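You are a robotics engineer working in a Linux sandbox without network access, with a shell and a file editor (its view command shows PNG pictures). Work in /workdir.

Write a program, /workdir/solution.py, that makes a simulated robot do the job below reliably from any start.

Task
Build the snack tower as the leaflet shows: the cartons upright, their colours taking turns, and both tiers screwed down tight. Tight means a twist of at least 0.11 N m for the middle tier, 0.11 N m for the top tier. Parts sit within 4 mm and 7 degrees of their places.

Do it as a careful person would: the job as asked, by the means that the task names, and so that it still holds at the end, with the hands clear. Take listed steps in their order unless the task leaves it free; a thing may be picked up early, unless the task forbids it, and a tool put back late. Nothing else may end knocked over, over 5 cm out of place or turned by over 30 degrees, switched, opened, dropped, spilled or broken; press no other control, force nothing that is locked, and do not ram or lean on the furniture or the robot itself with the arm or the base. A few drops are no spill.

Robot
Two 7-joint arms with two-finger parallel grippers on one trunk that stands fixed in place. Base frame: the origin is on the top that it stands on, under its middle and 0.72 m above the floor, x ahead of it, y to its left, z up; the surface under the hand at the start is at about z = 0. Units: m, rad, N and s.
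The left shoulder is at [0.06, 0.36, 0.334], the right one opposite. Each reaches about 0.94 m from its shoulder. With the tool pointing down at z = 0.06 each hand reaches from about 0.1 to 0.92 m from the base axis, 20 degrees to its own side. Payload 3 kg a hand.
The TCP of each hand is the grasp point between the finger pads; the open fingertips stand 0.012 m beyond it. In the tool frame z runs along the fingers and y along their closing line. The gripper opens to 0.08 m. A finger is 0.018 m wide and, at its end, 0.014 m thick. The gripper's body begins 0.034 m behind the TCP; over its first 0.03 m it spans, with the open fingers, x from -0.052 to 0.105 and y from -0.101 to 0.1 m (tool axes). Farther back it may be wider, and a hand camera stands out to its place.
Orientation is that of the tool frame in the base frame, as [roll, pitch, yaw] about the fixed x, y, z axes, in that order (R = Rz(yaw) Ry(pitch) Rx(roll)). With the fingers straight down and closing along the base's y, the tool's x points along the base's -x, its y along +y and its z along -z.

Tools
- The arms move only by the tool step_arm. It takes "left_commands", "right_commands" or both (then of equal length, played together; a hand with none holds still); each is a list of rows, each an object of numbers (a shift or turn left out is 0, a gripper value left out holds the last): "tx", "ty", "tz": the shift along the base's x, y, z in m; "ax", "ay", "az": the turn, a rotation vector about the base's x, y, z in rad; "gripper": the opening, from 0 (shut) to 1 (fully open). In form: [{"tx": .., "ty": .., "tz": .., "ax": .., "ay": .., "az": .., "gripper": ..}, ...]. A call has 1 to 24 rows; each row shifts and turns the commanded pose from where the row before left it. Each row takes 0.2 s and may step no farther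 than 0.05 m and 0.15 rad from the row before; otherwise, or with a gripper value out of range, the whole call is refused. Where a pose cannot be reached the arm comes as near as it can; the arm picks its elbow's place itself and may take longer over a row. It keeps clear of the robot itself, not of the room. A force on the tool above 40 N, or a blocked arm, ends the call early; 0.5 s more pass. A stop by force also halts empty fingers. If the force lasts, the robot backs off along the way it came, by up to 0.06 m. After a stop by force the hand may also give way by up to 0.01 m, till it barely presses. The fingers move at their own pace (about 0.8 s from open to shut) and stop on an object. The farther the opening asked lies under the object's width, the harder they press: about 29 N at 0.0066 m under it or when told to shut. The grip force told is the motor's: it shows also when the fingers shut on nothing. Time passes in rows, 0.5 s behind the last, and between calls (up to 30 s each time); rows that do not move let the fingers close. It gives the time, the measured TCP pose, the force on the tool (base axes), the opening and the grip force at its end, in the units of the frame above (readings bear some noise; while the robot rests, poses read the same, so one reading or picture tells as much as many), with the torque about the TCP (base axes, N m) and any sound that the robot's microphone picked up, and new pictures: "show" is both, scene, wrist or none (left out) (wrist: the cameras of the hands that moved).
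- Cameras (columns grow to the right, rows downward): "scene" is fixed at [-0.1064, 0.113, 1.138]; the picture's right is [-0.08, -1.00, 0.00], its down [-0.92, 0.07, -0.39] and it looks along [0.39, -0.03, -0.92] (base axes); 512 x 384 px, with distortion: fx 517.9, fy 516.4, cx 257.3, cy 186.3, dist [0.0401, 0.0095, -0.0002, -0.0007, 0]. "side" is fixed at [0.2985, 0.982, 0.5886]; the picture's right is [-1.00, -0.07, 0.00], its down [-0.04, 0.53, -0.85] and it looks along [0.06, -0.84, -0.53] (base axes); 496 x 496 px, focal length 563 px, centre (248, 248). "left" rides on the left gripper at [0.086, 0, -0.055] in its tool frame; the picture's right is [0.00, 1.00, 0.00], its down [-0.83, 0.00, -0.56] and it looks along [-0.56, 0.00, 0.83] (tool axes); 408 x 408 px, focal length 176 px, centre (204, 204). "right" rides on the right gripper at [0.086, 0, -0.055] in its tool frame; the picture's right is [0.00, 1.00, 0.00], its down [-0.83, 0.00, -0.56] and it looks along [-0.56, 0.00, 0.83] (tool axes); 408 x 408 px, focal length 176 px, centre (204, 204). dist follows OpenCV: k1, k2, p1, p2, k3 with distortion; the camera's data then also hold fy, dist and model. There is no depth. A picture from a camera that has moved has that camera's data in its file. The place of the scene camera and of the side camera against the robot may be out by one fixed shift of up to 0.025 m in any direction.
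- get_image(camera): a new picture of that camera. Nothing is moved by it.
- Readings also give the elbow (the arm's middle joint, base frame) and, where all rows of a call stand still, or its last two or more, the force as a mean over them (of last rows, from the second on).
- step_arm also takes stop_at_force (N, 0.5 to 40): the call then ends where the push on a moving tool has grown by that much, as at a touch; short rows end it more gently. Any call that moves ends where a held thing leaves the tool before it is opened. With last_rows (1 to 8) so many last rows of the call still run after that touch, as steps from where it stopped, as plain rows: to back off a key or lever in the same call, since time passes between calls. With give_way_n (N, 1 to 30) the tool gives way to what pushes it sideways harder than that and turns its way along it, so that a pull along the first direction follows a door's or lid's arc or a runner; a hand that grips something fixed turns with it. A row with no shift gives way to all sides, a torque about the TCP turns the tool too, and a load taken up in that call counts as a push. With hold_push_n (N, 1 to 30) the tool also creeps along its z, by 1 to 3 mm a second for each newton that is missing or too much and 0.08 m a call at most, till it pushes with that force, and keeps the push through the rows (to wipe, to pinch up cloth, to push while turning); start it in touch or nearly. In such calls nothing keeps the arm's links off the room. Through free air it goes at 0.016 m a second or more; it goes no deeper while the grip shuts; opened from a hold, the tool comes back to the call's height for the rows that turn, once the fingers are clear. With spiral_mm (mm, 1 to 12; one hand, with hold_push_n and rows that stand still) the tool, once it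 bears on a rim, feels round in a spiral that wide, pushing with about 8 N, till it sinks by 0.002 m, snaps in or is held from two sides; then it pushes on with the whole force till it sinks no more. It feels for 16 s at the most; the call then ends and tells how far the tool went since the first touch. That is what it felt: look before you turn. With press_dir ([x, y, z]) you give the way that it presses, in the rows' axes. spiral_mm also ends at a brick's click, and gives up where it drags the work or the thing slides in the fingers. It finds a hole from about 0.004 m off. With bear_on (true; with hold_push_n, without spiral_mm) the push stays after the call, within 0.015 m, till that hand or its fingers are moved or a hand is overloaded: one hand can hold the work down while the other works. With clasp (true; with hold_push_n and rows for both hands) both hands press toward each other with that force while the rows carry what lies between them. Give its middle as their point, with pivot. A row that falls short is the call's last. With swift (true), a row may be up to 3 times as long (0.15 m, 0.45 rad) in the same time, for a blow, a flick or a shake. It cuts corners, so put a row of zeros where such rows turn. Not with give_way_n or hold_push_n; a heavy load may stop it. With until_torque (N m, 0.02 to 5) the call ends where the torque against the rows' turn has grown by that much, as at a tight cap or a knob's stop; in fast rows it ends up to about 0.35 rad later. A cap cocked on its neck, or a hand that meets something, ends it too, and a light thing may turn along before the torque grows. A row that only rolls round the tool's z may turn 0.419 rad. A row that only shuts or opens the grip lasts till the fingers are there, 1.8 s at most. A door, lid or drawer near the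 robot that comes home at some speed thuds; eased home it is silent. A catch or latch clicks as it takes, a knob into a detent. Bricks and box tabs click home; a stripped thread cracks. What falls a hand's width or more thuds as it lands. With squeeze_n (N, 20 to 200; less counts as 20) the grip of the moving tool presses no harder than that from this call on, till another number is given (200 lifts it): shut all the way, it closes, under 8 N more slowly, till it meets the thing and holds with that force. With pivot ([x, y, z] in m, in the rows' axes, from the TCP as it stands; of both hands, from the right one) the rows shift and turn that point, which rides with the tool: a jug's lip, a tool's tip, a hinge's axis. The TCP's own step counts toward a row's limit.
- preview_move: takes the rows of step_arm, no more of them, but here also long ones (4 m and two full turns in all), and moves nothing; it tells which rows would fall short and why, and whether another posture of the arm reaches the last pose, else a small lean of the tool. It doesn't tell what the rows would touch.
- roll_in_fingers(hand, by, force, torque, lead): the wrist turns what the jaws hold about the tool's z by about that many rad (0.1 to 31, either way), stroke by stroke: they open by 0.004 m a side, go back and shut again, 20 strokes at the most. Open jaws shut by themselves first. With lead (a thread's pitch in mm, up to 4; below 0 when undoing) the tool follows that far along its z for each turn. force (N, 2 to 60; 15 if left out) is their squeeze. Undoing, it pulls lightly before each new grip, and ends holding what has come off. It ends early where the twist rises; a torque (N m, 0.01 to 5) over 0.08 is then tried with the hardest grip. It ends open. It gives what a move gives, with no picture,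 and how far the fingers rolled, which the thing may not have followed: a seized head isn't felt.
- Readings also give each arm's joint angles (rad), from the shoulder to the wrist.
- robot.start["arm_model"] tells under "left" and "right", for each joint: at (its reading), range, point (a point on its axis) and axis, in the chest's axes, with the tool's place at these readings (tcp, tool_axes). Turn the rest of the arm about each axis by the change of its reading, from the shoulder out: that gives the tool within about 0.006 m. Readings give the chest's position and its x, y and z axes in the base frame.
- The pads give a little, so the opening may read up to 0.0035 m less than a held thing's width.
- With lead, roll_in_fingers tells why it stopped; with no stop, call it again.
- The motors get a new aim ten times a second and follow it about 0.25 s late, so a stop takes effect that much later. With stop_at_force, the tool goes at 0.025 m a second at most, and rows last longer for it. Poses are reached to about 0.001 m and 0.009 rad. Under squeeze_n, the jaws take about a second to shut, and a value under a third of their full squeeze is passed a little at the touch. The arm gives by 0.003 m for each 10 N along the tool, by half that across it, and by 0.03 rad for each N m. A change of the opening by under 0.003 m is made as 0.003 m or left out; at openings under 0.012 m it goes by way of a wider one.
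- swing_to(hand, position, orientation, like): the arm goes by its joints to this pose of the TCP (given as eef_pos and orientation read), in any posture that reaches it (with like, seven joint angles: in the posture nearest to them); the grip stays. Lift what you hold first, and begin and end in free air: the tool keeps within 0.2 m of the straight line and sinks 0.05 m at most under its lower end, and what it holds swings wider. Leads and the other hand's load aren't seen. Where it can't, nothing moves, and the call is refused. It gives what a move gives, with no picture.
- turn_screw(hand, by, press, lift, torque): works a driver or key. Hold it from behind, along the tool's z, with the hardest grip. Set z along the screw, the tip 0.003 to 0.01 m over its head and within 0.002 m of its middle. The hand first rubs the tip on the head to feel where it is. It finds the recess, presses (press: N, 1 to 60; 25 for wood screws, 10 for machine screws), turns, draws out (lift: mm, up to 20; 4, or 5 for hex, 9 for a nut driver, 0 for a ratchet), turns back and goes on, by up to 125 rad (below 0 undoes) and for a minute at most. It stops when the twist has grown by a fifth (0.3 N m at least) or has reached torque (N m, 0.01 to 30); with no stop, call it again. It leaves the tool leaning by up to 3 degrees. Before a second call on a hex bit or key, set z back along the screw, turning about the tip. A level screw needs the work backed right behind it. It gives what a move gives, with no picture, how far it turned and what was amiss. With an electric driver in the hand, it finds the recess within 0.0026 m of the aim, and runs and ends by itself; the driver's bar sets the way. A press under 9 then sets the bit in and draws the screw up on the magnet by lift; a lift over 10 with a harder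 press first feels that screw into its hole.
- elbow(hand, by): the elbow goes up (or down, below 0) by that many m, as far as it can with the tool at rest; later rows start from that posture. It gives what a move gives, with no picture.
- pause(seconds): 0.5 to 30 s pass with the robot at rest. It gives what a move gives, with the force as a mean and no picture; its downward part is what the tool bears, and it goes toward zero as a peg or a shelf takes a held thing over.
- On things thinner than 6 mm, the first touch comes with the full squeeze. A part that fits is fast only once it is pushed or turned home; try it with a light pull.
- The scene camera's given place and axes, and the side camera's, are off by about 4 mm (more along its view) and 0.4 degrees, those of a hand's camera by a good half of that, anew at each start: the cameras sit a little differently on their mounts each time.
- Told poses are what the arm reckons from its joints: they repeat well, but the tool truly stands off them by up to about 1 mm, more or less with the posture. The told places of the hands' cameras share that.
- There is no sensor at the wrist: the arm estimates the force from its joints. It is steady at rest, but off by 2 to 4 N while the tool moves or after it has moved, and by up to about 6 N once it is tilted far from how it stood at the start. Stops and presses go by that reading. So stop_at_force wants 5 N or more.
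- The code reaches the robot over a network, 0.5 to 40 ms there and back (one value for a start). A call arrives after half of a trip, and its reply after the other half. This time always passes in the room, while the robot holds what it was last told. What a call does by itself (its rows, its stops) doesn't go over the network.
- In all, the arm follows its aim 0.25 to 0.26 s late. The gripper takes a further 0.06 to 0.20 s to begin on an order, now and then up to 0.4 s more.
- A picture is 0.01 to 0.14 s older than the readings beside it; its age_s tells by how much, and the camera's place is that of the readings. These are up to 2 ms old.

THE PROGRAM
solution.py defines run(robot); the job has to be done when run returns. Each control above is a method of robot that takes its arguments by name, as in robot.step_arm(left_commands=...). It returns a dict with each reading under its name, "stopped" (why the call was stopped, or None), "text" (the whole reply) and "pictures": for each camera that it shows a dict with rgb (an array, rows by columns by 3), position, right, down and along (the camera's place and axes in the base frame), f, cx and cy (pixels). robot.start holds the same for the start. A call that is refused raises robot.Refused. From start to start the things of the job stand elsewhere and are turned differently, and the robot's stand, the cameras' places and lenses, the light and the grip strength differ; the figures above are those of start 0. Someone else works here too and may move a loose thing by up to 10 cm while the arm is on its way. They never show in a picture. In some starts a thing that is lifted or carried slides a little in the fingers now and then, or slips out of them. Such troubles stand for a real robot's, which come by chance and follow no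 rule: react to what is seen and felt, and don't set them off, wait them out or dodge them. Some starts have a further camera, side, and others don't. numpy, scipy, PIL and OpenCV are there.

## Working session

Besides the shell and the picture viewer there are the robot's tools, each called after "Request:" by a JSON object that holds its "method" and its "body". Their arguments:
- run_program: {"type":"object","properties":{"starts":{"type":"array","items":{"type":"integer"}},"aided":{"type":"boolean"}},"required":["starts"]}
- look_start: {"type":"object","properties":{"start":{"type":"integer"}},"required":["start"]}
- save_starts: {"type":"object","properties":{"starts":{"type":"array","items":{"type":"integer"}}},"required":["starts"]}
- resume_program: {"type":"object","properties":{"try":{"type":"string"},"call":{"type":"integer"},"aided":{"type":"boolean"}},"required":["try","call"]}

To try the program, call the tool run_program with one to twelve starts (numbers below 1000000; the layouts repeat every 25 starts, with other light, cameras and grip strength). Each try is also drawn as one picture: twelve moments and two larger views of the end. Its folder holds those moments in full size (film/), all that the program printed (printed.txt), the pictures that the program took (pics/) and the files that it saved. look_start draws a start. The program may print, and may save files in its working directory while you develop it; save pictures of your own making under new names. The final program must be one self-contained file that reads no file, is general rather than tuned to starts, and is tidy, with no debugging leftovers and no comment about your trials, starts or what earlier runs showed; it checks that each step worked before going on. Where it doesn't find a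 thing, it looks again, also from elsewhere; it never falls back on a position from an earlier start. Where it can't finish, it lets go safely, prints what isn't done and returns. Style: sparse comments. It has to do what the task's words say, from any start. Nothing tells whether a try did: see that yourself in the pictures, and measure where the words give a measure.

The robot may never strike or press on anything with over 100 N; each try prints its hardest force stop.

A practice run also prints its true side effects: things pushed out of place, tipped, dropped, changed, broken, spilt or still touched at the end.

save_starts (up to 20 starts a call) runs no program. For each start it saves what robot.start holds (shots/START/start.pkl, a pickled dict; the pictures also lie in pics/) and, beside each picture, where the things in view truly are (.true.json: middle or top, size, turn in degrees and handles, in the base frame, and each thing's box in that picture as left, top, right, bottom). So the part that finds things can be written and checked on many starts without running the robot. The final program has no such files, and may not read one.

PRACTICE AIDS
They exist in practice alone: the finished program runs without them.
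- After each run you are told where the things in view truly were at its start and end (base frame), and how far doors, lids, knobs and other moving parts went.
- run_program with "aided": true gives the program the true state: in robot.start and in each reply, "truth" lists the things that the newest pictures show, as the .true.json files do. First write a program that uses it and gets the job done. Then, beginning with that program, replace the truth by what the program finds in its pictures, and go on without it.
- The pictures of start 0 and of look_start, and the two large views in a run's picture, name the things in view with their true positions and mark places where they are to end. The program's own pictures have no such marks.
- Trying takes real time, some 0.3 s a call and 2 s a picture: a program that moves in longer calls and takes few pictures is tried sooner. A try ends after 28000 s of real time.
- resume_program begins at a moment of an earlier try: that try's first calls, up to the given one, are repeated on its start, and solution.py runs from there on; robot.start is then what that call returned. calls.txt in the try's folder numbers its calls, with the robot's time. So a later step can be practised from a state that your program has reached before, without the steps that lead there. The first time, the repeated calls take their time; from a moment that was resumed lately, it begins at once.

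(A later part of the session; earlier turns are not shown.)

```bash
cd /workdir && cat src/s9_job.py
```

```text
# ---------------------------------------------------------------- the job

# Places over the table (x, y, z, yaw and tilt in degrees) from which both hands take their first look.
SURVEY = {'left': [(0.36, 0.52, 0.25, -25, 15), (0.48, 0.45, 0.27, -100, 15), (0.46, 0.27, 0.27, -170, 8),
                   (0.38, 0.33, 0.25, -85, 25), (0.32, 0.17, 0.25, 0, 17), (0.45, 0.10, 0.27, 70, 17)],
          'right': [(0.33, -0.02, 0.25, 20, 15), (0.46, -0.10, 0.27, 95, 15), (0.45, -0.22, 0.27, 165, 5),
                    (0.42, -0.28, 0.27, 90, 0), (0.39, -0.30, 0.25, 5, 17), (0.36, -0.31, 0.23, -60, 25)]}
# How freely things other than cartons turn about the tool's axes between the pads.
SWAY = {'hoop': (0.05, 0.08, 0.03), 'middle': (0.02, 0.1, 0.2), 'top': (0.02, 0.1, 0.2)}
# The hoop's way over the cartons, far side first: its middle's shift from the hand, its rise and its dip.
HOOKING = ((0.016, 0.03, 12), (0.016, 0, 12), (0.004, 0, 12), (0, 0, 5), (0, -0.006, 3))
THREAD_TURN, TWIST = 6 * np.pi, 0.3
SLIPPED = 'left the tool'
MOST_MOVES, MOST_SECONDS = 260, 4000
NAMES = {**{kind: f'{kind} carton' for kind in CARTONS}, **{kind: f'{kind} tier (screwed tight)' for kind in TIERS}}


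class Job:
    def __init__(self, robot):
        self.arms, self.scene = Arms(robot), Scene()
        self.hand, self.aim = 'left', None
        self.held = self.hold = self.settled_hold = self.grasp = None
        self.misses, self.bumped = 0, False

    # Moving

    def carried(self, hand):
        load = moved(self.held.shape.solids, self.hold) if self.held and hand == self.hand else join()
        return join(hand_at(np.eye(4), self.arms.width(hand)), load)

    def space(self, hand):
        return Space(hand, self.scene.obstacles(self.held), self.arms.q(OTHER[hand]))

    def hop(self, q):
        """Swings to a posture close by or, if that would touch something, goes straight to its pose."""
        hand, ends = self.hand, np.array([self.arms.q(self.hand), q])
        space, carried = self.space(hand), self.carried(hand)
        if space.swings(*ends, carried, space.room(ends, carried, 0.002).min() - 0.002):
            self.arms.swing(hand, q)
        else:
            self.arms.arrive(hand, tool_at(hand, q),
                             self.arms.step({hand: tool_at(hand, q)}, 0.005, 0.05, stop_at_force=14))

    def route(self, hand, q):
        space = self.space(hand)
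        if space.room(self.arms.q(hand)[None], self.carried(hand))[0] < 0.002:
            self.back_off(space)
        way = space.route(self.arms.q(hand), q, self.carried(hand))
        try:
            if way is None:
                raise Refusal('no free way')
            for via in way:
                self.arms.swing(hand, via)
        except Refusal:
            self.back_off(space)
            raise

    def back_off(self, space):
        """Moves a hand a little way up, to the side on which there is most room, if that leaves it any."""
        def room(T):
            return space.room(eased(hand, self.arms.q(hand), T)[None], self.carried(hand), 0.08)[0]

        hand, shifts = space.hand, 0.04 * UP + 0.03 * np.vstack([0 * UP, around(6)[:, :3, 0]])
        tool = self.arms.tool(hand)
        goal = max(at(*shifts.T) @ tool, key=room)
        if room(goal) > min(room(tool), 0.01) and goal[2, 3] < 0.55:
            self.arms.step({hand: goal}, 0.005, stop_at_force=20)

    def park(self, hand):
        q = self.arms.q(hand)
        if np.abs(q - PARKED)[:6].max() > 0.15:
            self.route(hand, np.r_[PARKED[:6], np.clip(q[6], -1.8, 0.3)])

    def travel(self, hand, q):
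        try:
            self.park(OTHER[hand])
        except Refusal:
            self.park(hand)
            self.park(OTHER[hand])
        self.hand = hand
        self.route(hand, q)

    def travel_to_any(self, options):
        for hand, q in itertools.islice(options, 4):
            with contextlib.suppress(Refusal):
                self.travel(hand, q)
                break

    def descend(self, visit, T):
        """Goes down to a pose close to a visit's, slowly enough to stop at a touch."""
        arms, hand, above = self.arms, self.hand, self.arms.tool(self.hand)
        path = follow(hand, visit.q, T)
        q = eased(hand, visit.q, T) if path is None else path[-1]
        if follow(hand, arms.q(hand), T) is not None:
            if stopped := arms.step({hand: T}, 0.005, 0.05, stop_at_force=14):
                arms.step({hand: above}, 0.012)
                raise Setback(stopped)
        if np.abs(arms.q(hand) - q).max() > 0.25 or differ(arms.tool(hand), T, 0.003, 0.03):
            self.hop(q)

    def let_go(self, visit):
        self.arms.grip(self.hand, visit.opening)
        self.held = None
        self.arms.step({self.hand: self.arms.tool(self.hand) @ visit.back}, 0.012)
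        rolled = (self.arms.q(self.hand) - visit.q)[6] * (visit.kind in TIERS)
        self.hop(np.r_[visit.empty_hover[:6], visit.empty_hover[6] + rolled])

    # Looking

    def survey(self):
        shots = {hand: [] for hand in HANDS}
        for places in zip(*SURVEY.values()):
            goals = [at(x, y, z) @ rz(yaw * DEG) @ ry(tilt * DEG) @ DOWN for x, y, z, yaw, tilt in places]
            self.arms.step(dict(zip(SURVEY, goals)), 0.08, 0.25, swift=True)
            for hand in HANDS:
                shots[hand].append(self.arms.picture(hand))
        views = {hand: [view for _, view in shots[hand]] for hand in HANDS}
        every = views['left'] + views['right']
        for hand in HANDS:
            self.calibrate(hand, camera_skew([picture for picture, _ in shots[hand]], self.arms.width(hand)),
                           views[hand])
        self.scene.find_missing(every)
        small = [thing for thing in self.scene.things if thing.shape.radius < 0.15]
        for hand in HANDS * 2:
            self.calibrate(hand, inv(MOUNT) @ camera_twist(small, views[hand]) @ MOUNT @ self.arms.skew[hand],
                           views[hand])
        for thing in small:
            if not thing.seated:
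                self.scene.refine(thing)
        self.scene.things = [thing for thing in self.scene.things if thing.quality > 0.55 or thing not in small]
        self.scene.find_missing(every)
        self.scene.far_edge = find_wall(every, self.scene.solids())
        with contextlib.suppress(Setback):
            self.park('right')
            self.search(every, 9)

    def calibrate(self, hand, skew, views):
        self.arms.skew[hand] = skew
        for view in views:
            view.T = view.tool @ MOUNT @ skew

    def look(self, target=None, hand=None):
        """Takes a picture, checks the scene against it and measures the held thing and a target."""
        view = self.arms.picture(hand or self.hand)[1]
        if self.held:
            self.held.T = self.arms.tool(self.hand) @ self.hold
            if self.held.kind != 'lollipop':
                self.measure_hold(view)
                view.blockers = join(view.blockers, grown(self.held.solids, 0.002))
        if target:
            self.scene.refine(target, view)
        self.scene.check(view, self.held, target)
        return view

    def expect_no_change(self, changed=False):
        if changed or self.scene.in_doubt():
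            raise Setback('things are not where they were')

    def look_at(self, points, weights, views):
        hands = [self.hand] if self.held else [self.hand, OTHER[self.hand]]
        carried = {hand: self.carried(hand) for hand in hands}
        self.travel_to_any(outlooks(self.scene.obstacles(self.held), carried, points, weights, views))
        return self.look()

    def search(self, views, most):
        """Looks from ever other places, first where things were last, till none is missing."""
        scene = self.scene
        table = np.stack(mesh(np.arange(0.12, 0.66, 0.06),
                              scene.left_edge() - np.arange(0.03, TABLE_WIDTH, 0.06), [0.02]), 1)
        for _ in range(most):
            if not scene.missing():
                break
            lost = np.array([pos(raised(thing.T, 0.01)) for thing in scene.things if thing.doubted]).reshape(-1, 3)
            near = np.exp(-0.5 * (norm((table[:, None] - lost)[..., :2]) / 0.08) ** 2).sum(1)
            views = views + [self.look_at(np.vstack([table, lost]), np.r_[near + 0.01, np.full(len(lost), 5)], views)]
            if len(views) >= 3:
                scene.find_missing(views, self.held)
            if len(lost) and not scene.in_doubt():
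                break
        scene.things = [thing for thing in scene.things
                        if not thing.doubted or thing.seated or thing.kind not in STEP_OF]
        for thing in scene.in_doubt():
            thing.doubted, thing.false_alarms = False, thing.false_alarms + 1

    def measure_hold(self, view):
        """Finds how the thing sits in the fingers: as it did, unless the picture clearly shows it slid."""
        def fit(shape, T, shift, spin):
            to_base = np.kron(np.eye(2), axes(view.tool))
            weight = to_base @ spread_of((shift, 0.0005, shift), np.minimum(spin, sway)) @ to_base.T
            return fit_pose(shape, T, [view], others, (6, 4, 2.5, 1.5)[2 * (shift < 0.001):], T, weight) + (shape,)

        def merit(found):
            if thing.kind not in CARTONS:
                return found[1]
            slide = inv(view.tool) @ found[0] @ inv(self.settled_hold)
            unlikely = 10 * norm(pos(slide)) + lean(slide) / 4 + (found[1] < 0.3)
            return outline_share(shape, found[0], view, others) - unlikely

        thing, others, before = self.held, self.scene.solids(self.held), view.tool @ self.settled_hold
        sway = SWAY.get(thing.kind, (0.01, 0.1, 0.015))
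        shapes = [thing.shape]
        if thing.kind == 'hoop':
            shapes = [squashed(thing.shape, inv(self.settled_hold), share) for share in np.linspace(0.68, 1, 21)]
        T, quality, shape = max((fit(shape, before, 0.0007, 0.02) for shape in shapes), key=lambda found: found[1])
        guesses = [T, view.tool @ self.hold]
        if quality < (0.7 if thing.kind in CARTONS else 0.55):
            x, z, pitch = mesh([-0.006, 0, 0.006], [-0.006, 0, 0.006, 0.012], np.arange(-36, 37, 9) * DEG)
            guesses += list(view.tool @ at(x, 0, z) @ ry(pitch) @ self.settled_hold)
        slid = max((fit(shape, guess, 0.003, 0.2) for guess in guesses), key=merit)
        if slid[1] > 0.38 and merit(slid) > merit((T, quality)) + 0.09:
            T, quality = slid[:2]
            self.settled_hold = inv(view.tool) @ T
        thing.T, thing.quality = T if quality > 0.25 else before, quality
        self.hold = inv(view.tool) @ thing.T
        if thing.kind == 'hoop' and quality < 0.35:
            self.lose_held()
            raise Setback('the hoop is not in the hand')

    def lose_held(self):
        thing, self.held = self.held, None
        thing.lose(pos(self.arms.tool(self.hand) @ self.hold) * (1, 1, 0) + 0.02 * UP - pos(thing.T))

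    # Handling

    def approach(self, thing, visit):
        """Brings the open fingers round a thing, looking twice on the way; gives the pose aimed at."""
        planned, self.aim = thing.T, (visit.hand, visit.tool)

        def aim():
            self.look(thing)
            self.expect_no_change(differ(thing.T, planned, 0.005, 0.12))
            spin = rz(offset(thing.T, planned)[5] * (thing.kind in CARTONS or thing.kind == 'lollipop'))
            T = at(*pos(thing.T)) @ spin @ at(*-pos(planned)) @ visit.tool
            if clearance(hand_at(T[None], [visit.opening]), self.scene.obstacles(thing))[0] < 0:
                raise Setback('no room for the fingers')
            return T

        self.travel(visit.hand, visit.empty_hover)
        self.arms.grip(self.hand, visit.opening)
        self.descend(visit, aim() @ visit.back)
        T = aim()
        for _ in range(2):
            if self.arms.feel(self.hand, T @ visit.back, T) < 0.003:
                return T
        self.let_go(visit)
        thing.doubted = True
        raise Setback('the fingers met something')

    def close_on(self, thing, visit):
        gap = HOOP_GAP * (thing.kind == 'hoop')
        self.arms.grip(self.hand, gap, squeeze=200 if gap else 20)
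        width = max(visit.grasp['width'], gap)
        if not max(width - 0.005, 0.001) < self.arms.width(self.hand) < width + 0.003 + visit.grasp['spare']:
            thing.doubted, thing.seated = True, False
            self.let_go(visit)
            raise Setback('the grasp missed')

    def pick(self, move):
        thing, visit, grasp = move.thing, move.start, move.start.grasp.copy()
        grasp['T'], thing.seated = inv(thing.T) @ visit.tool, False
        T = self.approach(thing, visit)
        if thing.kind == 'lollipop' and grasp['width'] < HEAD:
            # The fingertips go right down to the ground, or they would ride over the thin stick.
            self.arms.step({self.hand: raised(T, -0.0018)}, 0.001, stop_at_force=6)
        self.close_on(thing, visit)
        tool = self.arms.tool(self.hand)
        self.held, self.grasp, self.misses = thing, squared_up(grasp) if thing.kind == 'hoop' else grasp, 0
        self.hold = self.settled_hold = at(*pos(inv(tool) @ T) * (1, 0, 1)) @ inv(self.grasp['T'])
        if thing.kind == 'hoop':
            tool = dipped(raised(tool, 0.001), tool, thing.T, -CANT)
            self.arms.step({self.hand: tool}, 0.01, 0.03)
        if stopped := self.arms.step({self.hand: raised(tool, visit.lift)}, 0.01):
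            raise Setback(stopped)
        self.hop(visit.laden_hover)
        self.look()

    def plan_put(self):
        grasps = np.array([self.grasp, self.grasp])
        grasps['T'][0], grasps['cost'] = inv(self.hold), (0, 1)
        source = InHand(self.hand, grasps[:2 - differ(self.hold @ self.grasp['T'], np.eye(4), 0.003, 0.1)])
        return self.scene.to_seat(self.held, source, 7 - self.misses ** 2 / 7) or self.scene.aside(self.held, source)

    def put(self, move):
        thing, visit, step = move.thing, move.end, STEP_OF[move.thing.kind]
        carrier = self.scene.carrier(thing.kind) if move.purpose == 'seat' else None
        planned, self.aim = carrier and carrier.T, (visit.hand, visit.tool)
        trial = rz(2.4 * self.misses)[:3, 0] * 0.0005 * max(self.misses - 1, 0)

        def aim():
            self.look(carrier)
            goal = carrier.T @ inv(planned) @ visit.T if carrier else visit.T
            if thing.kind not in CARTONS:
                goal = goal @ rz(heading(inv(goal) @ visit.tool @ self.hold))
            self.expect_no_change(differ(goal @ inv(self.hold), visit.tool, 0.007, 0.17))
            return at(*trial) @ raised(goal, 0.0007) @ inv(self.hold)

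        self.travel(self.hand, visit.laden_hover)
        self.descend(visit, raised(aim(), visit.lift))
        entry = (step.entry - step.release if carrier else 0) + 0.005
        T = aim()
        if carrier and thing.kind == 'hoop':
            self.hook(T @ self.hold)
        elif not self.arms.step({self.hand: raised(T, entry)}, 0.006):
            self.arms.feel(self.hand, raised(T, entry), T)
        self.look()
        short = max((thing.T - visit.T)[2, 3], (self.arms.tool(self.hand) - T)[2, 3] * (thing.kind != 'hoop'))
        if short > 0.0045 or lean(inv(visit.T) @ thing.T) > 0.17:
            self.misses += 1
            if carrier or self.misses < 10:
                self.arms.step({self.hand: raised(T, visit.lift)}, 0.01)
                raise Setback('it did not go in')
        if carrier and thing.kind in TIERS:
            self.held, thing.seated = None, True
            return self.screw(thing, visit)
        thing.T = raised(placed(thing.T, pos(T @ self.hold)),
                         visit.T[2, 3] - (T @ self.hold)[2, 3] - (step.release if carrier else 0))
        thing.views, thing.times_set_aside = [], thing.times_set_aside + (not carrier)
        thing.T = level(thing.T) if carrier else thing.T
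        self.let_go(visit)
        return self.confirm_seat(thing, self.hand) if carrier else self.look(thing)

    def watch(self, visit, hole):
        """Holds a lollipop well above a hole and measures with the other hand's camera how it hangs there."""
        def look():
            arms.call('pause', seconds=0.5)
            seen = self.look(hand=watcher)
            self.expect_no_change()
            return seen

        arms, hand, watcher = self.arms, self.hand, OTHER[self.hand]
        high = eased(hand, visit.q, raised(visit.tool, hole[2] + STICK + 0.074 - visit.T[2, 3]))
        shown = raised(tool_at(hand, high), -0.012)
        arm = arm_solids(hand, np.array([visit.q, high, visit.laden_hover]), hand_at(np.eye(4), visit.opening))
        marks = np.vstack([hole + 0.002 * UP, apply(shown @ self.hold, np.outer([-STICK, -0.035, -HEAD], UP))])
        self.travel(hand, visit.laden_hover)
        arms.grip(watcher, 0.08)
        views, backgrounds = [], []
        for post in watch_postures(watcher, self.scene.obstacles(self.held), arm, marks):
            self.hop(visit.laden_hover)
            try:
                self.route(watcher, post)
            except Refusal:
                continue
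            background = look()
            self.hop(high)
            arms.step({hand: shown}, 0.006)
            if centre_on_hole(view := look(), hole):
                view.T = shown @ inv(arms.tool(hand)) @ view.T
                views, backgrounds = views + [view], backgrounds + [background]
        if len(views) < 2:
            self.scene.carrier('lollipop').doubted = True
            raise Refusal('the hole is not seen from two sides')
        found = fit_held_lollipop(shown @ self.hold, views, backgrounds)
        if found.quality < 0.8:
            raise Setback('the stick is not to be seen')
        self.hold = inv(shown) @ found.T

    def plant(self, move):
        arms, hand = self.arms, self.hand
        lollipop, visit, depth = move.thing, move.end, HOLE_DEPTH - STEP_OF['lollipop'].release
        self.aim, self.misses = (hand, visit.tool), self.misses + 1
        self.watch(visit, pos(raised(visit.T, depth - STICK)))
        T = visit.T @ rz(heading(inv(visit.T) @ visit.tool @ self.hold)) @ inv(self.hold)
        if differ(T, visit.tool, 0.007, 0.2):
            raise Setback('it hangs otherwise than thought')
        self.descend(visit, raised(T, visit.lift))
        for height in (0.008, 0.005, 0.003):
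            arms.step({hand: raised(T, depth + height)}, 0.005, 0.05)
        if arms.feel(hand, raised(T, depth), T) > 0.005:
            arms.step({hand: raised(T, visit.lift)}, 0.008)
            raise Setback('the stick did not go in')
        lollipop.T, lollipop.views = raised(T @ self.hold, depth - HOLE_DEPTH), []
        self.let_go(visit)
        self.confirm_seat(lollipop, OTHER[hand])

    def confirm_seat(self, thing, hand):
        """Looks at a thing that was let go over its seat; the hoop, and what isn't seen there, is sought afresh."""
        if thing.kind != 'hoop':
            view = self.look(thing, hand)
            if thing.kind in CARTONS and thing.quality < 0.68 and not thing.doubted:
                self.scene.refine(thing, self.look_at(pos(raised(thing.T, 0.025))[None], np.ones(1), [view]))
            if not thing.doubted:
                self.scene.try_seat(thing)
        if not thing.seated:
            thing.lose()

    def hook(self, goal):
        far = unit(pos(goal - goal @ inv(self.hold)) * (1, 1, 0))
        for shift, rise, dip in HOOKING:
            T = at(*shift * far + rise * UP) @ dipped(goal, goal @ inv(self.hold), goal, dip * DEG) @ inv(self.hold)
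            stopped = self.arms.step({self.hand: T}, 0.005, 0.05, stop_at_force=8)
            if stopped and SLIPPED not in stopped:
                break

    def screw(self, tier, visit):
        """Turns a gripped tier down in strokes till it resists with the full twist."""
        arms, hand, sense = self.arms, self.hand, SENSE[self.hand][6]
        first, last = np.sort(np.array([LOWEST[6], HIGHEST[6]]) * sense) + (0.3, -0.3)
        down, holds = pos(self.scene.carrier(tier.kind).T @ STEP_OF[tier.kind].seats[0] @ visit.grasp['T']), 0
        for _ in range(14):
            if last - arms.q(hand)[6] * sense < 0.5:
                tool, back = arms.tool(hand), (arms.q(hand)[6] * sense - first) // (np.pi / 6) * np.pi / 6
                arms.grip(hand, visit.grasp['width'] + 0.014)
                arms.play(hand, [{'az': back / 13}] * 13)
                arms.step({hand: at(*down[:2], tool[2, 3]) @ rz(heading(tool @ DOWN) + back) @ DOWN}, 0.01)
                self.close_on(tier, visit)
            before, brisk = arms.q(hand)[6] * sense, tier.turned < THREAD_TURN - 2.5
            arc = min(last - before, THREAD_TURN - 2 - tier.turned if brisk else 2.4)
            count = int(arc / (0.4 if brisk else 0.11)) + 1
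            stopped = arms.play(hand, [{'az': -arc / count}] * count, hold_push_n=4, until_torque=TWIST)
            tier.turned += arms.q(hand)[6] * sense - before
            holds = holds + 1 if 'torque' in str(stopped) else 0
            if holds == 2:
                tier.tight = tier.turned > THREAD_TURN - 4 or arms.tool(hand)[2, 3] < down[2] + 0.0015
                if tier.tight:
                    break
                # Resistance before the thread's end: ease the tier back so that it rights itself.
                arms.play(hand, [{'az': 0.1}] * 3)
                holds = 0
        self.let_go(visit)
        self.scene.settle_tier(tier, arms.picture(hand)[1])

    def tighten(self, move):
        self.approach(move.thing, move.start)
        self.close_on(move.thing, move.start)
        self.screw(move.thing, move.start)

    def push(self, move):
        T = self.approach(move.thing, move.start)
        way = pos(move.end.T - move.start.T)
        left = self.arms.feel(self.hand, T, at(*way + 0.004 * unit(way)) @ T, 10)
        self.scene.dead_ends.append(move.start.T)
        move.thing.lose(way - left * unit(way))
        self.arms.step({self.hand: at(*-0.004 * unit(way)) @ self.arms.tool(self.hand)}, 0.01)
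        self.let_go(move.end if left < norm(way) / 2 else move.start)

    def turn(self, move):
        self.approach(move.thing, move.start)
        self.arms.grip(self.hand, 0)
        move.thing.lose()
        self.let_go(move.start)

    def roll(self, move):
        T, way = self.approach(move.thing, move.start), pos(move.end.T - move.start.T)
        self.arms.feel(self.hand, T, raised(T, -0.006))
        self.arms.play(self.hand, [{'tz': -0.0015}] + [row(way / 12)] * 12, stop_at_force=20)
        move.thing.lose(way / 2)
        self.arms.step({self.hand: raised(self.arms.tool(self.hand), 0.006)}, 0.003)
        self.let_go(move.end)

    def rake(self, move):
        arms, hand, visit = self.arms, move.end.hand, move.end
        self.pick(move)
        self.travel(hand, visit.laden_hover)
        self.look()
        self.expect_no_change()
        T, stroke = visit.T @ inv(self.hold), at(*move.stroke)
        self.descend(visit, raised(T, visit.lift))
        arms.feel(hand, raised(T, visit.lift), T)
        arms.feel(hand, T, stroke @ T)
        arms.step({hand: raised(arms.tool(hand), visit.lift)}, 0.01)
        for thing in self.scene.loose():
            thing.doubted = thing is not self.held and norm(pos(thing.T - visit.T)) < 0.15

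    def set_down(self):
        """Lowers the held thing, however it hangs, till it touches, if possible at a free spot, and lets go."""
        arms, hand = self.arms, self.hand
        options = [(min(cost, 9) + awkwardness(q), q) for spot, cost in zip(*self.scene.free_spots(self.held))
                   for T in at(*spot + 0.2 * UP) @ around(8) @ DOWN @ at(*-pos(self.hold)[:2])
                   for q in postures(hand, T)[:1]]
        self.travel_to_any((hand, q) for _, q in sorted(options, key=lambda option: option[0]))
        tool = arms.tool(hand)
        arms.feel(hand, tool, raised(tool, 0.025 - tool[2, 3]))
        arms.grip(hand, arms.width(hand) + 0.015)
        self.lose_held()
        arms.step({hand: tool}, 0.02)

    def advance(self):
        """Does the next piece of work; tells whether there was any that could be done."""
        scene = self.scene
        if scene.in_doubt() or self.bumped:
            self.bumped = False
            self.search([], 9)
            return True
        if self.held:
            move = self.plan_put()
            if not move:
                self.set_down()
            elif (move.purpose, move.thing.kind) == ('seat', 'lollipop'):
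                self.plant(move)
            else:
                self.put(move)
            return True
        if not (scene.due() and scene.of('base')):
            self.search([], 14)
        move = scene.due() and scene.of('base') and scene.next_move()
        if move:
            (self.pick if move.purpose in ('seat', 'aside') else getattr(self, move.purpose))(move)
            # Should the same have to be done again, it is better done otherwise.
            scene.mishaps += [self.aim] * (move.purpose != 'seat')
        return bool(move)

    def build(self):
        scene, stalls = self.scene, 0
        self.survey()
        for _ in range(MOST_MOVES):
            if stalls > 3 or self.arms.reading['time_s'] > MOST_SECONDS or not (scene.step() or scene.in_doubt()):
                break
            try:
                if not self.advance():
                    stalls += 1
                    scene.start_afresh()
            except Setback as setback:
                self.recover(setback)

    def recover(self, setback):
        scene, slipped = self.scene, SLIPPED in str(setback)
        self.bumped = str(setback).startswith('stopped') and not slipped
        if self.aim:
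            scene.mishaps += [self.aim] * (3 if self.bumped or isinstance(setback, Refusal) else 1)
        if self.held and (slipped or self.arms.width(self.hand) < 0.5 * self.grasp['width']):
            self.lose_held()
        for thing in scene.loose([*CARTONS, 'lollipop']) * (not self.held):
            scene.try_seat(thing)
        if self.bumped:
            for thing in scene.loose():
                thing.doubted = thing is not self.held and norm(pos(thing.T - self.arms.tool(self.hand))[:2]) < 0.22

    def finish(self):
        with contextlib.suppress(Setback):
            if self.held:
                self.set_down()
        for hand in (self.hand, OTHER[self.hand]):
            with contextlib.suppress(Setback):
                self.park(hand)
        left = [f'{self.scene.undone(kind)} x {NAMES.get(kind, kind)}' for kind in STEP_OF if self.scene.undone(kind)]
        print('Not done: ' + ', '.join(left) if left else 'The snack tower is built.')


def run(robot):
    job = Job(robot)
    try:
        job.build()
    except Exception as error:
        print(f'The work had to stop: {error!r}')
    job.finish()
```

```bash
cd /workdir && cat src/s7_scene.py
```

```text
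# ---------------------------------------------------------------- the scene and what to do next

COUNTS = {'base': 1, 'hoop': 1, 'middle': 1, 'top': 1, 'holder': 1, 'parts board': 1, 'carton board': 1,
          'leaflet': 1, 'teal': 3, 'red': 3, 'pink': 2, 'yellow': 2, 'lollipop': 3, 'side table': 1}
# The parts of a step, what carries them, their seats on it, and how far above a seat they enter and are let go.
Step = namedtuple('Step', 'kinds carrier seats entry release')
STEPS = (Step(('red', 'teal'), 'base', raised(BASE_POCKETS, BIG[2] / 2), POCKET_DEPTH, 0.0),
         Step(('hoop',), 'base', around(6) @ at(z=0.032) @ rz(np.pi), 0.076, 0.0745),
         Step(('middle',), 'base', at(z=[BASE_SEAT]), SCREW, 0.0045),
         Step(('pink', 'yellow'), 'middle', raised(MIDDLE_POCKETS, SMALL[2] / 2), POCKET_DEPTH, 0.0),
         Step(('top',), 'middle', at(z=[MIDDLE_SEAT]), SCREW, 0.0045),
         Step(('lollipop',), 'top', raised(HOLES, STICK - HOLE_DEPTH), HOLE_DEPTH, 0.007))
STEP_OF = {kind: step for step in STEPS for kind in step.kinds}
FLOORS = {'base': 0.0, 'middle': BASE_SEAT, 'top': BASE_SEAT + MIDDLE_SEAT}


def merged(things):
    """One shape of several things, in the frame of the first."""
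    shape, edges, count = Shape(things[0].shape.solids), [], 0
    for thing in things:
        T, e = inv(things[0].T) @ thing.T, thing.shape.edges.copy()
        e['p'], e['owner'] = apply(T, e['p']), e['owner'] + count
        for name in ('tangent', 'a', 'b'):
            e[name] = e[name] @ axes(T).T
        edges.append(e)
        count += len(thing.shape.solids)
    shape.solids, shape.edges = moved(solids_of(things), inv(things[0].T)), np.concatenate(edges)
    shape.radius = norm(shape.edges['p']).max() + HEAD
    return shape


class Scene:
    def __init__(self):
        self.things, self.far_edge = [], None
        self.mishaps, self.dead_ends, self.tried = [], [], []

    def of(self, *kinds):
        return [thing for thing in self.things if thing.kind in kinds]

    def tower(self):
        return self.of('base') + [thing for thing in self.things if thing.seated]

    def shut_in(self):
        """The parts that a tier keeps in their places."""
        floors = [STEP_OF[tier.kind].carrier for tier in self.of(*TIERS) if tier.seated]
        return [thing for thing in self.of('hoop', *CARTONS) if thing.seated and STEP_OF[thing.kind].carrier in floors]

    def loose(self, kinds=STEP_OF):
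        return [thing for thing in self.of(*kinds) if not thing.seated and not thing.doubted]

    def in_doubt(self):
        return [thing for thing in self.things if thing.doubted]

    def missing(self):
        counts = {kind: count - sum(not thing.doubted for thing in self.of(kind)) for kind, count in COUNTS.items()}
        return {kind: count for kind, count in counts.items() if count}

    def undone(self, kind):
        return COUNTS[kind] - sum(thing.seated and thing.tight for thing in self.of(kind))

    def step(self):
        return next((step for step in STEPS if any(map(self.undone, step.kinds))), None)

    def due(self):
        kinds = self.step().kinds if self.step() else ()
        return [thing for thing in self.of(*kinds) if not (thing.seated and thing.tight)]

    def start_afresh(self):
        self.mishaps, self.dead_ends = [], []
        for thing in self.things:
            thing.times_set_aside = 0
        for thing in self.due():
            thing.lose()

    def solids(self, *without):
        return solids_of([thing for thing in self.things if thing not in without and not thing.doubted])

    def left_edge(self):
        if self.of('side table'):
            return self.of('side table')[0].T[1, 3]
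        ys = [thing.T[1, 3] for thing in self.things]
        return (max(ys) + min(ys) + TABLE_WIDTH) / 2

    def obstacles(self, *without):
        """What a hand has to keep clear of; lollipops in their holes give way a little."""
        things = [grown(thing.solids, -0.003 * (thing.seated and thing.kind == 'lollipop'))
                  for thing in self.things if thing not in without]
        return join(room_solids(self.far_edge, self.left_edge()), *things)

    def outlying(self, T):
        """How far a pose is beyond the part of the table that the hands reach well."""
        x, y = T[0, 3], self.left_edge() - T[1, 3]
        return max(0.16 - x, 0, x - self.far_edge + 0.12) + max(0.08 - y, 0, y - TABLE_WIDTH + 0.12)

    def ground(self, points):
        height = np.zeros(points.shape[:-1])
        for board in self.of('parts board', 'carton board'):
            local = np.abs((points - pos(board.T)) @ axes(board.T))
            height = np.maximum(height, BOARD * (local < board.shape.solids['half'][0])[..., :2].all(-1))
        return height

    # Keeping up with the pictures

    def candidates(self, kind, wanted, views):
        others, height = self.solids(), 0.07 * (1 + sum(thing.kind in FLOORS for thing in self.tower()))
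        if kind in CARTONS or kind == 'lollipop':
            return find_painted(kind, wanted, views, others, max(height, 0.14), self.free_seats(kind))
        if kind == 'hoop':
            return [find_hoop(views, others, self.free_seats(kind))]
        return [(find_round if kind in FLOORS else find_straight)(kind, views, others)]

    def find_missing(self, views, held=None):
        if len(self.tower()) > 1 and any(thing.doubted and thing.kind in FLOORS for thing in self.tower()):
            self.find_tower(views, outline_matches('base', views, join(), 0, [0], count=1)[0] @ around(60))
        for kind, wanted in self.missing().items():
            for thing in self.candidates(kind, wanted, views):
                if thing.quality > (0.45 if thing.shape.radius < 0.15 else 0.25):
                    self.add(thing)
        for thing in [thing for kind in STEP_OF for thing in self.loose([kind]) if thing is not held]:
            self.read_print(thing)
            self.try_seat(thing)

    def add(self, thing):
        """Takes in a thing that was found, in place of the nearest one of its kind that was in doubt."""
        stale = [old for old in self.of(thing.kind) if old.doubted]
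        if old := min(stale, key=lambda old: norm(pos(old.T - thing.T)), default=None):
            self.things.remove(old)
            thing.times_set_aside = old.times_set_aside
            if norm(pos(old.T - thing.T)) < 0.005:
                thing.false_alarms, thing.turned, thing.tight = old.false_alarms + 1, old.turned, old.tight
            for board in self.of('parts board') * (thing.kind == 'holder'):
                T = level(thing.T) @ inv(level(old.T)) @ board.T
                board.T = fit_pose(board.shape, T, thing.views, self.solids(board), (6, 4, 2.5), weight=LEVEL)[0]
        self.things.append(thing)

    def read_print(self, thing):
        if thing.kind in CARTONS:
            evidence = print_evidence(thing, thing.views, self.solids(thing)) + thing.right_way_up
            thing.T, thing.right_way_up = thing.T @ ry(np.pi * (evidence < 0)), min(abs(evidence), 0.15)

    def find_tower(self, views, guesses):
        tower = self.tower()
        shape, others = merged(tower), self.solids(*tower)
        views = best_views(views, pos(guesses[0]), 3)
        T = max((fit_pose(shape, T, views, others, (4, 2), weight=LEVEL) for T in guesses), key=lambda fit: fit[1])[0]
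        T, quality = fit_pose(shape, T, views, others, weight=LEVEL)
        if quality > 0.45:
            self.set_pose(tower[0], T)
            for thing in tower:
                thing.doubted, thing.views = False, list(views)

    def settle_tier(self, tier, view):
        """Finds how a tier and the tower under it are turned after the screwing."""
        seat = STEP_OF[tier.kind].seats[0]
        tier.seated, tier.views, tier.T = False, [view], self.carrier(tier.kind).T @ seat
        self.find_tower([view], self.of('base')[0].T @ rz(np.arange(-40, 11, 5) * DEG))
        for _ in range(2):
            tier.T = with_best_heading(tier)
            self.refine(tier, view)
        tier.seated, tier.T = True, placed(level(tier.T), pos(self.carrier(tier.kind).T @ seat))
        tier.tight = tier.tight and not tier.doubted

    def check(self, view, *without):
        """Doubts the things that a new view should show but doesn't."""
        for thing in self.things:
            lost = thing.doubted and not thing.views
            out_of_range = thing.shape.radius > 0.15 or norm(pos(thing.T - view.T)) > 0.38
            if lost or out_of_range or thing in (*without, *self.shut_in()):
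                continue
            others = solids_of([other for other in self.things if other is not thing])
            if edge_count(view, thing, others) > 0.2 * len(thing.shape.edges):
                quality = quality_at(thing.shape, thing.T, view, others)
                in_shade = (thing.seated and not thing.doubted
                            and outline_share(thing.shape, thing.T, view, others) > 0.18)
                thing.false_alarms += thing.doubted and quality >= 0.55
                thing.doubted = quality < (0.55 if thing.doubted else 0.3 / 2 ** thing.false_alarms) and not in_shade
                thing.views = thing.views[-5:] + [view] * (quality > 0.45)

    def shows_tower(self, view):
        tower = self.tower()
        return quality_at(merged(tower), tower[0].T, view, self.solids(*tower)) > 0.27

    def resting_poses(self, thing, views):
        """A thing's pose put down on what is close under it; at a board's edge that is either of two levels."""
        main, ray = thing.solids[:1 + (thing.kind in FLOORS)], unit(pos(thing.T - views[-1].T))
        floors = np.unique(self.ground(pos(thing.T) + 0.008 * around(4)[:, :3, 0]))
        gaps = (main['T'][:, 2, 3] - extent(main, UP[None, None])[:, 0]).min() - floors
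        gap = min([*gaps] + [off[2] for off in pos(thing.T - self.free_seats(thing.kind)) if norm(off) < 0.008],
                  key=abs)
        if len(gaps) > 1 and len(views) > 2 and abs(gap) < 0.005 and ray[2] < -0.5:
            return at(*np.outer(ray / ray[2], -gaps)) @ thing.T
        return [raised(thing.T, -gap)] if abs(gap) < 0.0035 else []

    def stick_down(self, T):
        """A lying lollipop's pose with its stick on the ground, if it is nearly so."""
        along = np.linspace(0.025, STICK, 9)
        stick = apply(T, np.outer(-along, UP))
        angle = ((stick[:, 2] - self.ground(stick) - 0.0018) / along).min()
        return nudged(T, np.r_[0, 0, 0, angle * unit(cross(T[:3, 2], UP))]) if abs(angle) < 0.14 and lean(T) > 1 else T

    def refine(self, thing, view=None):
        """Fits a thing to its views, to the latest alone if it has shifted since the others."""
        def fit(views, windows):
            if thing in self.tower():
                prior = raised(thing.T, FLOORS[thing.kind] - thing.T[2, 3])
                return fit_pose(thing.shape, thing.T, views, others, windows, prior, LEVEL)
            poses, spin = self.resting_poses(thing, views), 0.05
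            if thing.kind == 'lollipop':
                poses, spin = map(self.stick_down, poses), (0.012, 0.012, 0.05)
            fits = [fit_pose(thing.shape, T, views, others, windows, T, spread_of((0.02, 0.02, 0.0005), spin))
                    for T in poses]
            fits = fits or [fit_pose(thing.shape, thing.T, views, others, windows, thing.T, spread_of(0.005, 0.1))]
            return max(fits, key=lambda found: found[1])

        others = self.solids(thing)
        if view:
            shown, facing = edge_count(view, thing, others), edge_count(view, thing, join())
            if shown < max(20, 0.07 * len(thing.shape.edges)):
                return
            T, quality = fit([view], (7, 4, 2.5, 1.5))
            if shown < 0.7 * facing and 0.15 < quality < 0.55:
                return
            least = 0.53 if thing.kind == 'lollipop' and lean(T) > 1 and not thing.false_alarms else 0.4
            thing.doubted = quality < least and not (thing.seated and self.shows_tower(view))
            if quality < least:
                return
            thing.views = [old for old in thing.views if old is not view][-3:] + [view]
            if differ(T, thing.T, 0.0025, 0.08):
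                common = fit(thing.views, (4, 2.5, 1.5))[0]
                if fit_pose(thing.shape, common, [view], others, (1.5,),
                            weight=spread_of(0.0003, 0.005))[1] > quality - 0.07:
                    T = common
                else:
                    thing.views = [view]
            self.set_pose(thing, T)
        T, thing.quality = fit(thing.views, (2.5, 1.5, 1.5))
        self.set_pose(thing, T)
        if thing.kind == 'hoop':
            thing.T = with_best_heading(thing)

    def set_pose(self, thing, T):
        if thing in self.tower():
            shift = raised(level(T), FLOORS[thing.kind] - T[2, 3]) @ inv(thing.T)
            for part in self.tower():
                part.T = shift @ part.T
        else:
            thing.T = level(T) if thing.kind not in CARTONS and lean(T) < 2 * DEG else T

    # Seats

    def carrier(self, kind):
        return self.of(STEP_OF[kind].carrier)[0]

    def free_seats(self, kind):
        """The seats that a kind of part may take next: colours take turns, and the bow goes before a red carton."""
        step = STEP_OF.get(kind)
        if not step or not any(thing.kind == step.carrier for thing in self.tower()):
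            return np.zeros((0, 4, 4))
        seats = self.carrier(kind).T @ step.seats
        free = np.ones(len(seats), bool)
        for thing in self.tower():
            apart = np.arange(len(seats)) - norm(pos(seats @ at(y=-0.06 * (kind == 'hoop')) - thing.T)).argmin()
            if thing.kind in step.kinds:
                free &= (apart != 0) & ((kind not in CARTONS) | (apart % 2 == (thing.kind != kind)))
            if (kind, thing.kind) == ('hoop', 'red'):
                free &= apart % 2 == 0
        return seats[free]

    def try_seat(self, thing):
        for seat in self.free_seats(thing.kind):
            error = inv(seat) @ thing.T
            turned = thing.kind in CARTONS and abs(error[1, 0]) > 0.11
            high = error[2, 3] - 0.005 * (thing.kind in TIERS)
            shift, slant = (0.007, 15 * DEG) if thing.kind == 'lollipop' else (0.0045, 6 * DEG)
            if norm(pos(error)[:2]) < shift and -0.008 < high < 0.004 and lean(error) < slant and not turned:
                sway = at(*pos(error)[:2] * (thing.kind == 'lollipop'))
                thing.seated, thing.T = True, seat @ sway @ rz(heading(error) * (thing.kind not in CARTONS))

    # Choosing a move

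    def station(self, thing, grasps, poses, plays, costs=0.0, without=()):
        if thing.kind == 'hoop' and plays is PUT_PLAY:
            grasps = np.array([squared_up(grasp) for grasp in grasps])
        return Station(thing.kind, grasps, poses, self.obstacles(thing, *without), plays, costs, self.mishaps)

    def source(self, thing, T=None, without=()):
< truncated lines 289-330 >
...e table'))[1:]
        room = clearance(moved(drum(span, 0, 0.12), at(*spots.T)), others, 0.09)
        radius = np.min([norm((spots - pos(T))[:, :2]) for T in SHOULDER.values()], 0)
        costs = 15 * (0.09 - room) + norm(spots - pos(thing.T)) + 10 * np.maximum(0.33 - radius, 0)
        costs, chosen = costs + 50 * (room < 0.005), []
        for k in np.argsort(costs):
            if len(chosen) < count and (norm(spots[chosen] - spots[k]) > 0.09).all():
                chosen.append(k)
        return spots[chosen], np.where(costs < 50, costs, np.inf)[chosen]

    def rests(self, thing, grasps, upright=False):
        """A station of poses at free spots; lying ones cost more where the hand can't lean over their top end."""
        stances = [np.eye(4)]
        if thing.kind in CARTONS:
            stances += [] if upright else list(rx(np.pi / 2) @ around(4))
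            stances = [raised(T, np.abs(T[2, :3]) @ CARTONS[thing.kind] / 2) for T in stances]
        if thing.kind == 'lollipop':
            rolls = rz(np.arctan2(thing.T[2, 1], -thing.T[2, 0])) @ around(36 if len(grasps) < 3 else 1)
            stances = [at(0.02, 0, HEAD + drop) @ ry(82.2 * DEG) @ roll for drop in (0, 0.003) for roll in rolls]
        spots, costs = self.free_spots(thing)
        poses = (at(*spots.T)[:, None, None] @ around(12)[:, None] @ np.array(stances)).reshape(-1, 4, 4)
        leaning = at(*pos(poses).T) @ rz(pointing(poses)) @ at(0.03, 0, 0.03) @ ry(0.8) @ DOWN
        hemmed_in = clearance(moved(join(SHUT_HAND[6:], ball((0, 0, -0.24), 0.1)), leaning),
                              self.obstacles(thing)) < 0.003
        reach = np.min([np.abs(norm(pos(leaning @ inv(FLANGE) - T)) - 0.5) for T in SHOULDER.values()], 0)
        costs = np.repeat(costs, 12 * len(stances))
        costs = costs + (lean(poses) > 1) * (3 + 4 * hemmed_in + 15 * np.maximum(reach - 0.1, 0))
        return self.station(thing, grasps, poses, PUT_PLAY, costs[:, None])

    def aside(self, thing, source):
        """A move to a free spot, if possible to one from which the thing can go on toward its seat."""
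        target, moves = self.rests(thing, source.grasps), []
        while len(moves) < 6 and (move := best_move(thing, source, target)):
            onward = self.source(thing, move.end.T)
            if STEP_OF[thing.kind] is not self.step() or self.to_seat(thing, onward, 4.5):
                return move
            moves.append((move, onward))
            target.ban(move.end.T)
        for move, onward in moves:
            if best_move(thing, onward, self.rests(thing, onward.grasps, upright=True)):
                return move
        return moves[0][0] if moves else None

    def turn(self, carton):
        """Fingers set askew round a carton, which turn it to suit the hand as they shut."""
        found, grasps = [], GRASPS[carton.kind]
        for T, angle in itertools.product(alike(carton.kind, carton.T), np.array([12, -12, 24, -24, 34, -34]) * DEG):
            tools = T @ grasps['T']
            about = at(*pos(tools).T) @ rz(angle) @ at(*-pos(tools).T)
            askew = grasps.copy()
            askew['T'] = inv(carton.T) @ about @ tools
            askew['spare'], askew['cost'] = 0.039 * abs(angle), grasps['cost'] + abs(angle)
            fingers = hand_at(askew['T'], askew['width'] + askew['spare'] + 2 * PUSH_PLAY[0])
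            room = clearance(moved(carton.shape.solids, raised(inv(about) @ T, 0.002)), self.obstacles(carton))
            found.append(askew[(np.abs(tools[:, 2, 1]) < 0.2) & (room > -0.003)
                               & (clearance(fingers, carton.shape.solids) > 0.002)])
        station = self.station(carton, np.concatenate(found), carton.T[None], PUSH_PLAY)
        move = best_move(carton, station, station, 9) if len(station.grasps) else None
        return move and move._replace(purpose='turn')

    def way_to_room(self, thing):
        """Places round a thing, and from each how far it would have to slide to where a hand fits over it."""
        reach, solids = np.arange(-50, 51) * 0.005, join(self.obstacles(thing), *FOOT.values())
        shifts = at(*mesh(reach, reach))
        free = clearance(moved(thing.solids[:1], raised(shifts, 0.002)), solids, 0.001) > -0.003
        places, source = pos(shifts @ thing.T), self.source(thing)
        tools = (source.poses[:, None] @ source.grasps['T']).reshape(-1, 4, 4)
        grasps = np.tile(source.grasps, len(source.poses))
        off_shoulders = np.all([norm(places - pos(T)) > 0.39 for T in SHOULDER.values()], 0)
        tried = free & (np.arange(len(free)) % 8 == 0) & off_shoulders
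        left = np.full(len(free), 0.4)
        for k in np.argsort(grasps['cost'] + 100 * grasps['spare'] + 10 * tools[:, 2, 2] - 100 * tools[:, 2, 3])[:8]:
            hands = hand_at(shifts[tried] @ tools[k], np.full(tried.sum(), grasps['width'][k] + 0.008))
            left[np.flatnonzero(tried)[clearance(hands, solids, 0.003) > 0.002]] = 0
        steps = -0.005 * np.hypot(*np.mgrid[-1:2, -1:2])
        for _ in range(80):
            left = np.where(free, ndimage.grey_erosion(left.reshape(len(reach), -1), structure=steps).ravel(), 0.4)
        return places[free], left[free]

    def push(self, thing, most=25):
        """A straight push with shut fingers to where the thing is easier to grasp, or on the way there."""
        best, lengths = Move(thing, None, None, most), np.arange(1, 21) * 0.01
        places, left = self.way_to_room(thing)
        fans = (rz(pointing(thing.T)) @ around(24))[:, None] @ rz(np.array([0, 3, -3, 6, -6]) * DEG)
        for fan in fans[5:20] if thing.kind == 'lollipop' else fans:
            poses = fan[:, None] @ at(lengths) @ inv(fan)[:, None] @ thing.T
            room = np.array([clearance(moved(thing.shape.solids[:1], raised(T, 0.002)), self.obstacles(thing))
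                             for T in poses])
            runs = np.cumprod(room > -np.minimum(0.05 * lengths, 0.003) - 0.001, 1).sum(1)
            way, poses = fan[runs.argmax()], poses[runs.argmax()]
            stops = [k for k in (2, 4, 7, 11, 15, 19) if k < runs.max()]
            pushers = pusher_poses(thing, way, self.ground(pos(thing.T))) if stops else []
            source = len(pushers) and self.station(thing, pushers, thing.T[None], PUSH_PLAY)
            if not source or not best_move(thing, source, source):
                continue
            for k in stops:
                move = best_move(thing, source, self.station(thing, pushers, poses[k:k + 1], PUSH_PLAY),
                                 best.cost - 15 * lengths[k])
                space = move and source.spaces[HANDS.index(move.end.hand)]
                if move and space.line(move.start.q, move.end.tool, SHUT_HAND) is not None:
                    cost = move.cost + 15 * lengths[k] + 60 * max(self.outlying(poses[k]) - self.outlying(thing.T), 0)
                    cost += sum(1.5 * np.exp(-(norm(pos(poses[k] - T)) / 0.04) ** 2) for T in self.dead_ends)
                    further = left[norm(places - pos(poses[k])).argmin()]
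                    cost += min(self.grasp_cost(thing, poses[k], most=min(7, best.cost - cost)), 8 + 30 * further)
                    best = min(best, move._replace(cost=cost, purpose='push'), key=lambda move: move.cost)
        return best if best.start else None

    def roll(self, lollipop):
        """A stroke over the head that rolls it round the stick's end, toward where it is easier to grasp."""
        T, best = lollipop.T, Move(lollipop, None, None, 30)
        end = at(*pos(T @ at(z=-STICK)))
        for sense in (1, -1):
            way = rz(pointing(T) + sense * 96 * DEG)
            poses, to_go = end @ rz(sense * 0.11 * np.arange(1, 15)) @ inv(end) @ T, np.inf
            room = clearance(moved(lollipop.shape.solids[:1], raised(poses, 0.003)), self.obstacles(lollipop))
            for k, rolled in enumerate(poses[np.minimum.accumulate(room) > -0.001][1::2]):
                lying = raised(rolled, self.ground(pos(rolled)) + HEAD - rolled[2, 3])
                to_go = min(to_go, 1.5 * k + self.grasp_cost(lollipop, lying, most=min(7, to_go - 1.5 * k)))
            for slant in np.array([0, 15, -15, 30, -30, 40, 52]) * DEG:
                rollers, extra = roller_poses(T, way @ ry(slant)), to_go + 4 * abs(slant)
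                strokes = at(*pos(way @ ry(slant / 2) @ at([0, 0.03])).T)
                ends = [self.station(lollipop, rollers, stroke @ T[None], PUSH_PLAY) for stroke in strokes]
                if move := best_move(lollipop, *ends, best.cost - extra):
                    best = move._replace(cost=move.cost + extra, purpose='roll')
        return best if best.start else None

    def drag(self, carton):
        """A stroke that presses on a lying carton and draws it toward the freest side."""
        solids, top = join(self.obstacles(carton), *FOOT.values()), extent(carton.solids, UP[None, None])[0, 0]
        probes = moved(ball((0.05, 0, 0.15), 0), at(*pos(carton.T)) @ around(12))
        way = around(12)[np.argmax(clearance(probes, solids[1:], 0.3) - [self.outlying(T) for T in probes['T'][:, 0]])]
        rim = nearest_in(carton.solids, pos(carton.T)[None] + 0.04 * way[:3, 0])[0] - pos(carton.T)
        pressers = presser_poses(carton, pos(carton.T) + rim - 0.006 * unit(rim) + top * UP)
        ends = [self.station(carton, pressers, at(*length * way[:3, 0]) @ carton.T[None], PUSH_PLAY)
                for length in (0, 0.045)]
        move = best_move(carton, *ends, 9) if top < 0.013 else None
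        return move and move._replace(purpose='roll')

    def way_out(self, lollipop):
        """A frame on the ground under a lollipop's stick, its x across the stick and toward the freer side."""
        T, spot = lollipop.T, pos(lollipop.T @ at(z=-0.032))
        ways = at(*spot[:2], self.ground(spot)) @ rz(pointing(T) + np.array([100, -100]) * DEG)
        return ways[clearance(moved(ball((0.05, 0, 0.05), 0), ways),
                              join(self.obstacles(lollipop), *FOOT.values()), 0.1).argmax()]

    def rake(self, lollipop):
        """A move that sets another lollipop's stick behind this one's, where the fingers can't get."""
        over, beside = mesh(np.arange(0, 46, 15) * DEG, np.arange(-30, 31, 15) * DEG)
        poses = alike('lollipop',
                      self.way_out(lollipop) @ at(-0.008 - 0.01 * over, 0, 0.002) @ ry(over) @ rx(beside) @ at(z=STICK))
        moves = []
        for other in [other for other in self.of('lollipop') if other is not lollipop]:
            source = self.source(other)
            blocked_poses = clearance(moved(other.shape.solids, raised(poses, 0.002)), self.solids(other)) < 0.001
            costs = np.where(blocked_poses[:, None] | unsure(source.grasps),
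                             np.inf, lean(poses)[:, None] + 2 * other.seated)
            moves.append(best_move(other, source, self.station(other, source.grasps, poses, PUT_PLAY, costs)))
        move = min(filter(None, moves), key=lambda move: move.cost, default=None)
        return move and move._replace(purpose='rake', stroke=0.055 * self.way_out(lollipop)[:3, 0])

    def burden(self, thing):
        """How much of the other loose things lies or leans on this one."""
        others = [other for other in self.loose() if other is not thing]
        covered = clearance(moved(thing.shape.solids, raised(thing.T, np.array([0.01, 0.03]))),
                            solids_of(others)).min() < -0.003
        slanted = [other for other in others if other.kind in CARTONS and np.abs(other.T[2, :3]).max() < 0.99]
        return 9 * covered + 2 * (clearance(thing.solids[None], solids_of(slanted))[0] < 0.003)

    def next_move(self):
        due = sorted(self.due(), key=self.burden)
        if due[0].seated:
            return self.regrip(due[0])
        sources = {thing: self.source(thing) for thing in due}
        moves = [self.to_seat(thing, sources[thing]) for thing in due]
        best = min(filter(None, moves), default=None,
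                   key=lambda move: move.cost + self.burden(move.thing) - 1.5 * (lean(move.thing.T) > 0.5))
        if best and best.cost + self.burden(best.thing) < 6.5:
            return best
        for thing in due:
            if self.burden(thing) < 9 and np.isfinite(self.grasp_cost(thing)) and thing.times_set_aside < 2:
                if move := self.aside(thing, sources[thing]):
                    return move
        if best and (best.cost < 11 or np.isfinite(self.grasp_cost(best.thing))):
            return best
        return next(filter(None, map(self.make_room, due)), best)

    def least_tried(self, thing, *means):
        """A move by the first of some means that gives one, beginning with those used least where the thing lies."""
        used = [name for name, T in self.tried if norm(pos(T - thing.T)) < 0.012]
        for plan in sorted(means, key=lambda plan: used.count(plan.__name__)):
            if move := plan(thing):
                self.tried.append((plan.__name__, thing.T))
                return move
        return None

    def make_room(self, thing):
        """A move that frees a thing: of a neighbour if one is in the way, else of the thing where it lies."""
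        def clear_away(others):
            return next(filter(None, (self.aside(other, self.source(other)) for other in others)), None)

        def awkward_pick(_):
            return np.isfinite(self.grasp_cost(thing, most=10)) and clear_away([thing])

        def push_clear(_):
            return self.push(thing, most=10)

        hemmed_in = self.burden(thing) >= 9 or not np.isfinite(self.grasp_cost(thing))
        around_it = thing.solids if hemmed_in else solids_of(self.tower())
        gaps = {other: clearance(around_it[None], other.solids, 0.1)[0] for other in self.loose() if other is not thing}
        near = [other for other in sorted(gaps, key=gaps.get) if gaps[other] < 0.1 and other.times_set_aside < 3]
        move = None
        if np.isfinite(self.grasp_cost(thing, without=near)):
            move = clear_away(sorted(near, key=lambda other: np.isinf(self.grasp_cost(thing, without=[other]))))
        if hemmed_in and thing.kind == 'lollipop' and thing.T[2, 3] < 0.04:
            move = move or self.least_tried(thing, self.roll, awkward_pick, push_clear, self.rake, self.push)
        if hemmed_in:
            move = move or clear_away(other for other in near if gaps[other] < 0.02)
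            move = move or thing.kind in CARTONS and self.turn(thing)
        if hemmed_in and not move:
            push = self.push(thing)
            if not push or push.cost > 10:
                move = clear_away(near)
            if thing.kind in CARTONS and (not push or self.outlying(push.end.T) > self.outlying(thing.T)):
                move = move or self.drag(thing)
            elif thing.kind in CARTONS and push.cost > 15:
                move = move or self.least_tried(thing, self.drag, self.push)
            move = move or push
        return move or clear_away([thing])
```

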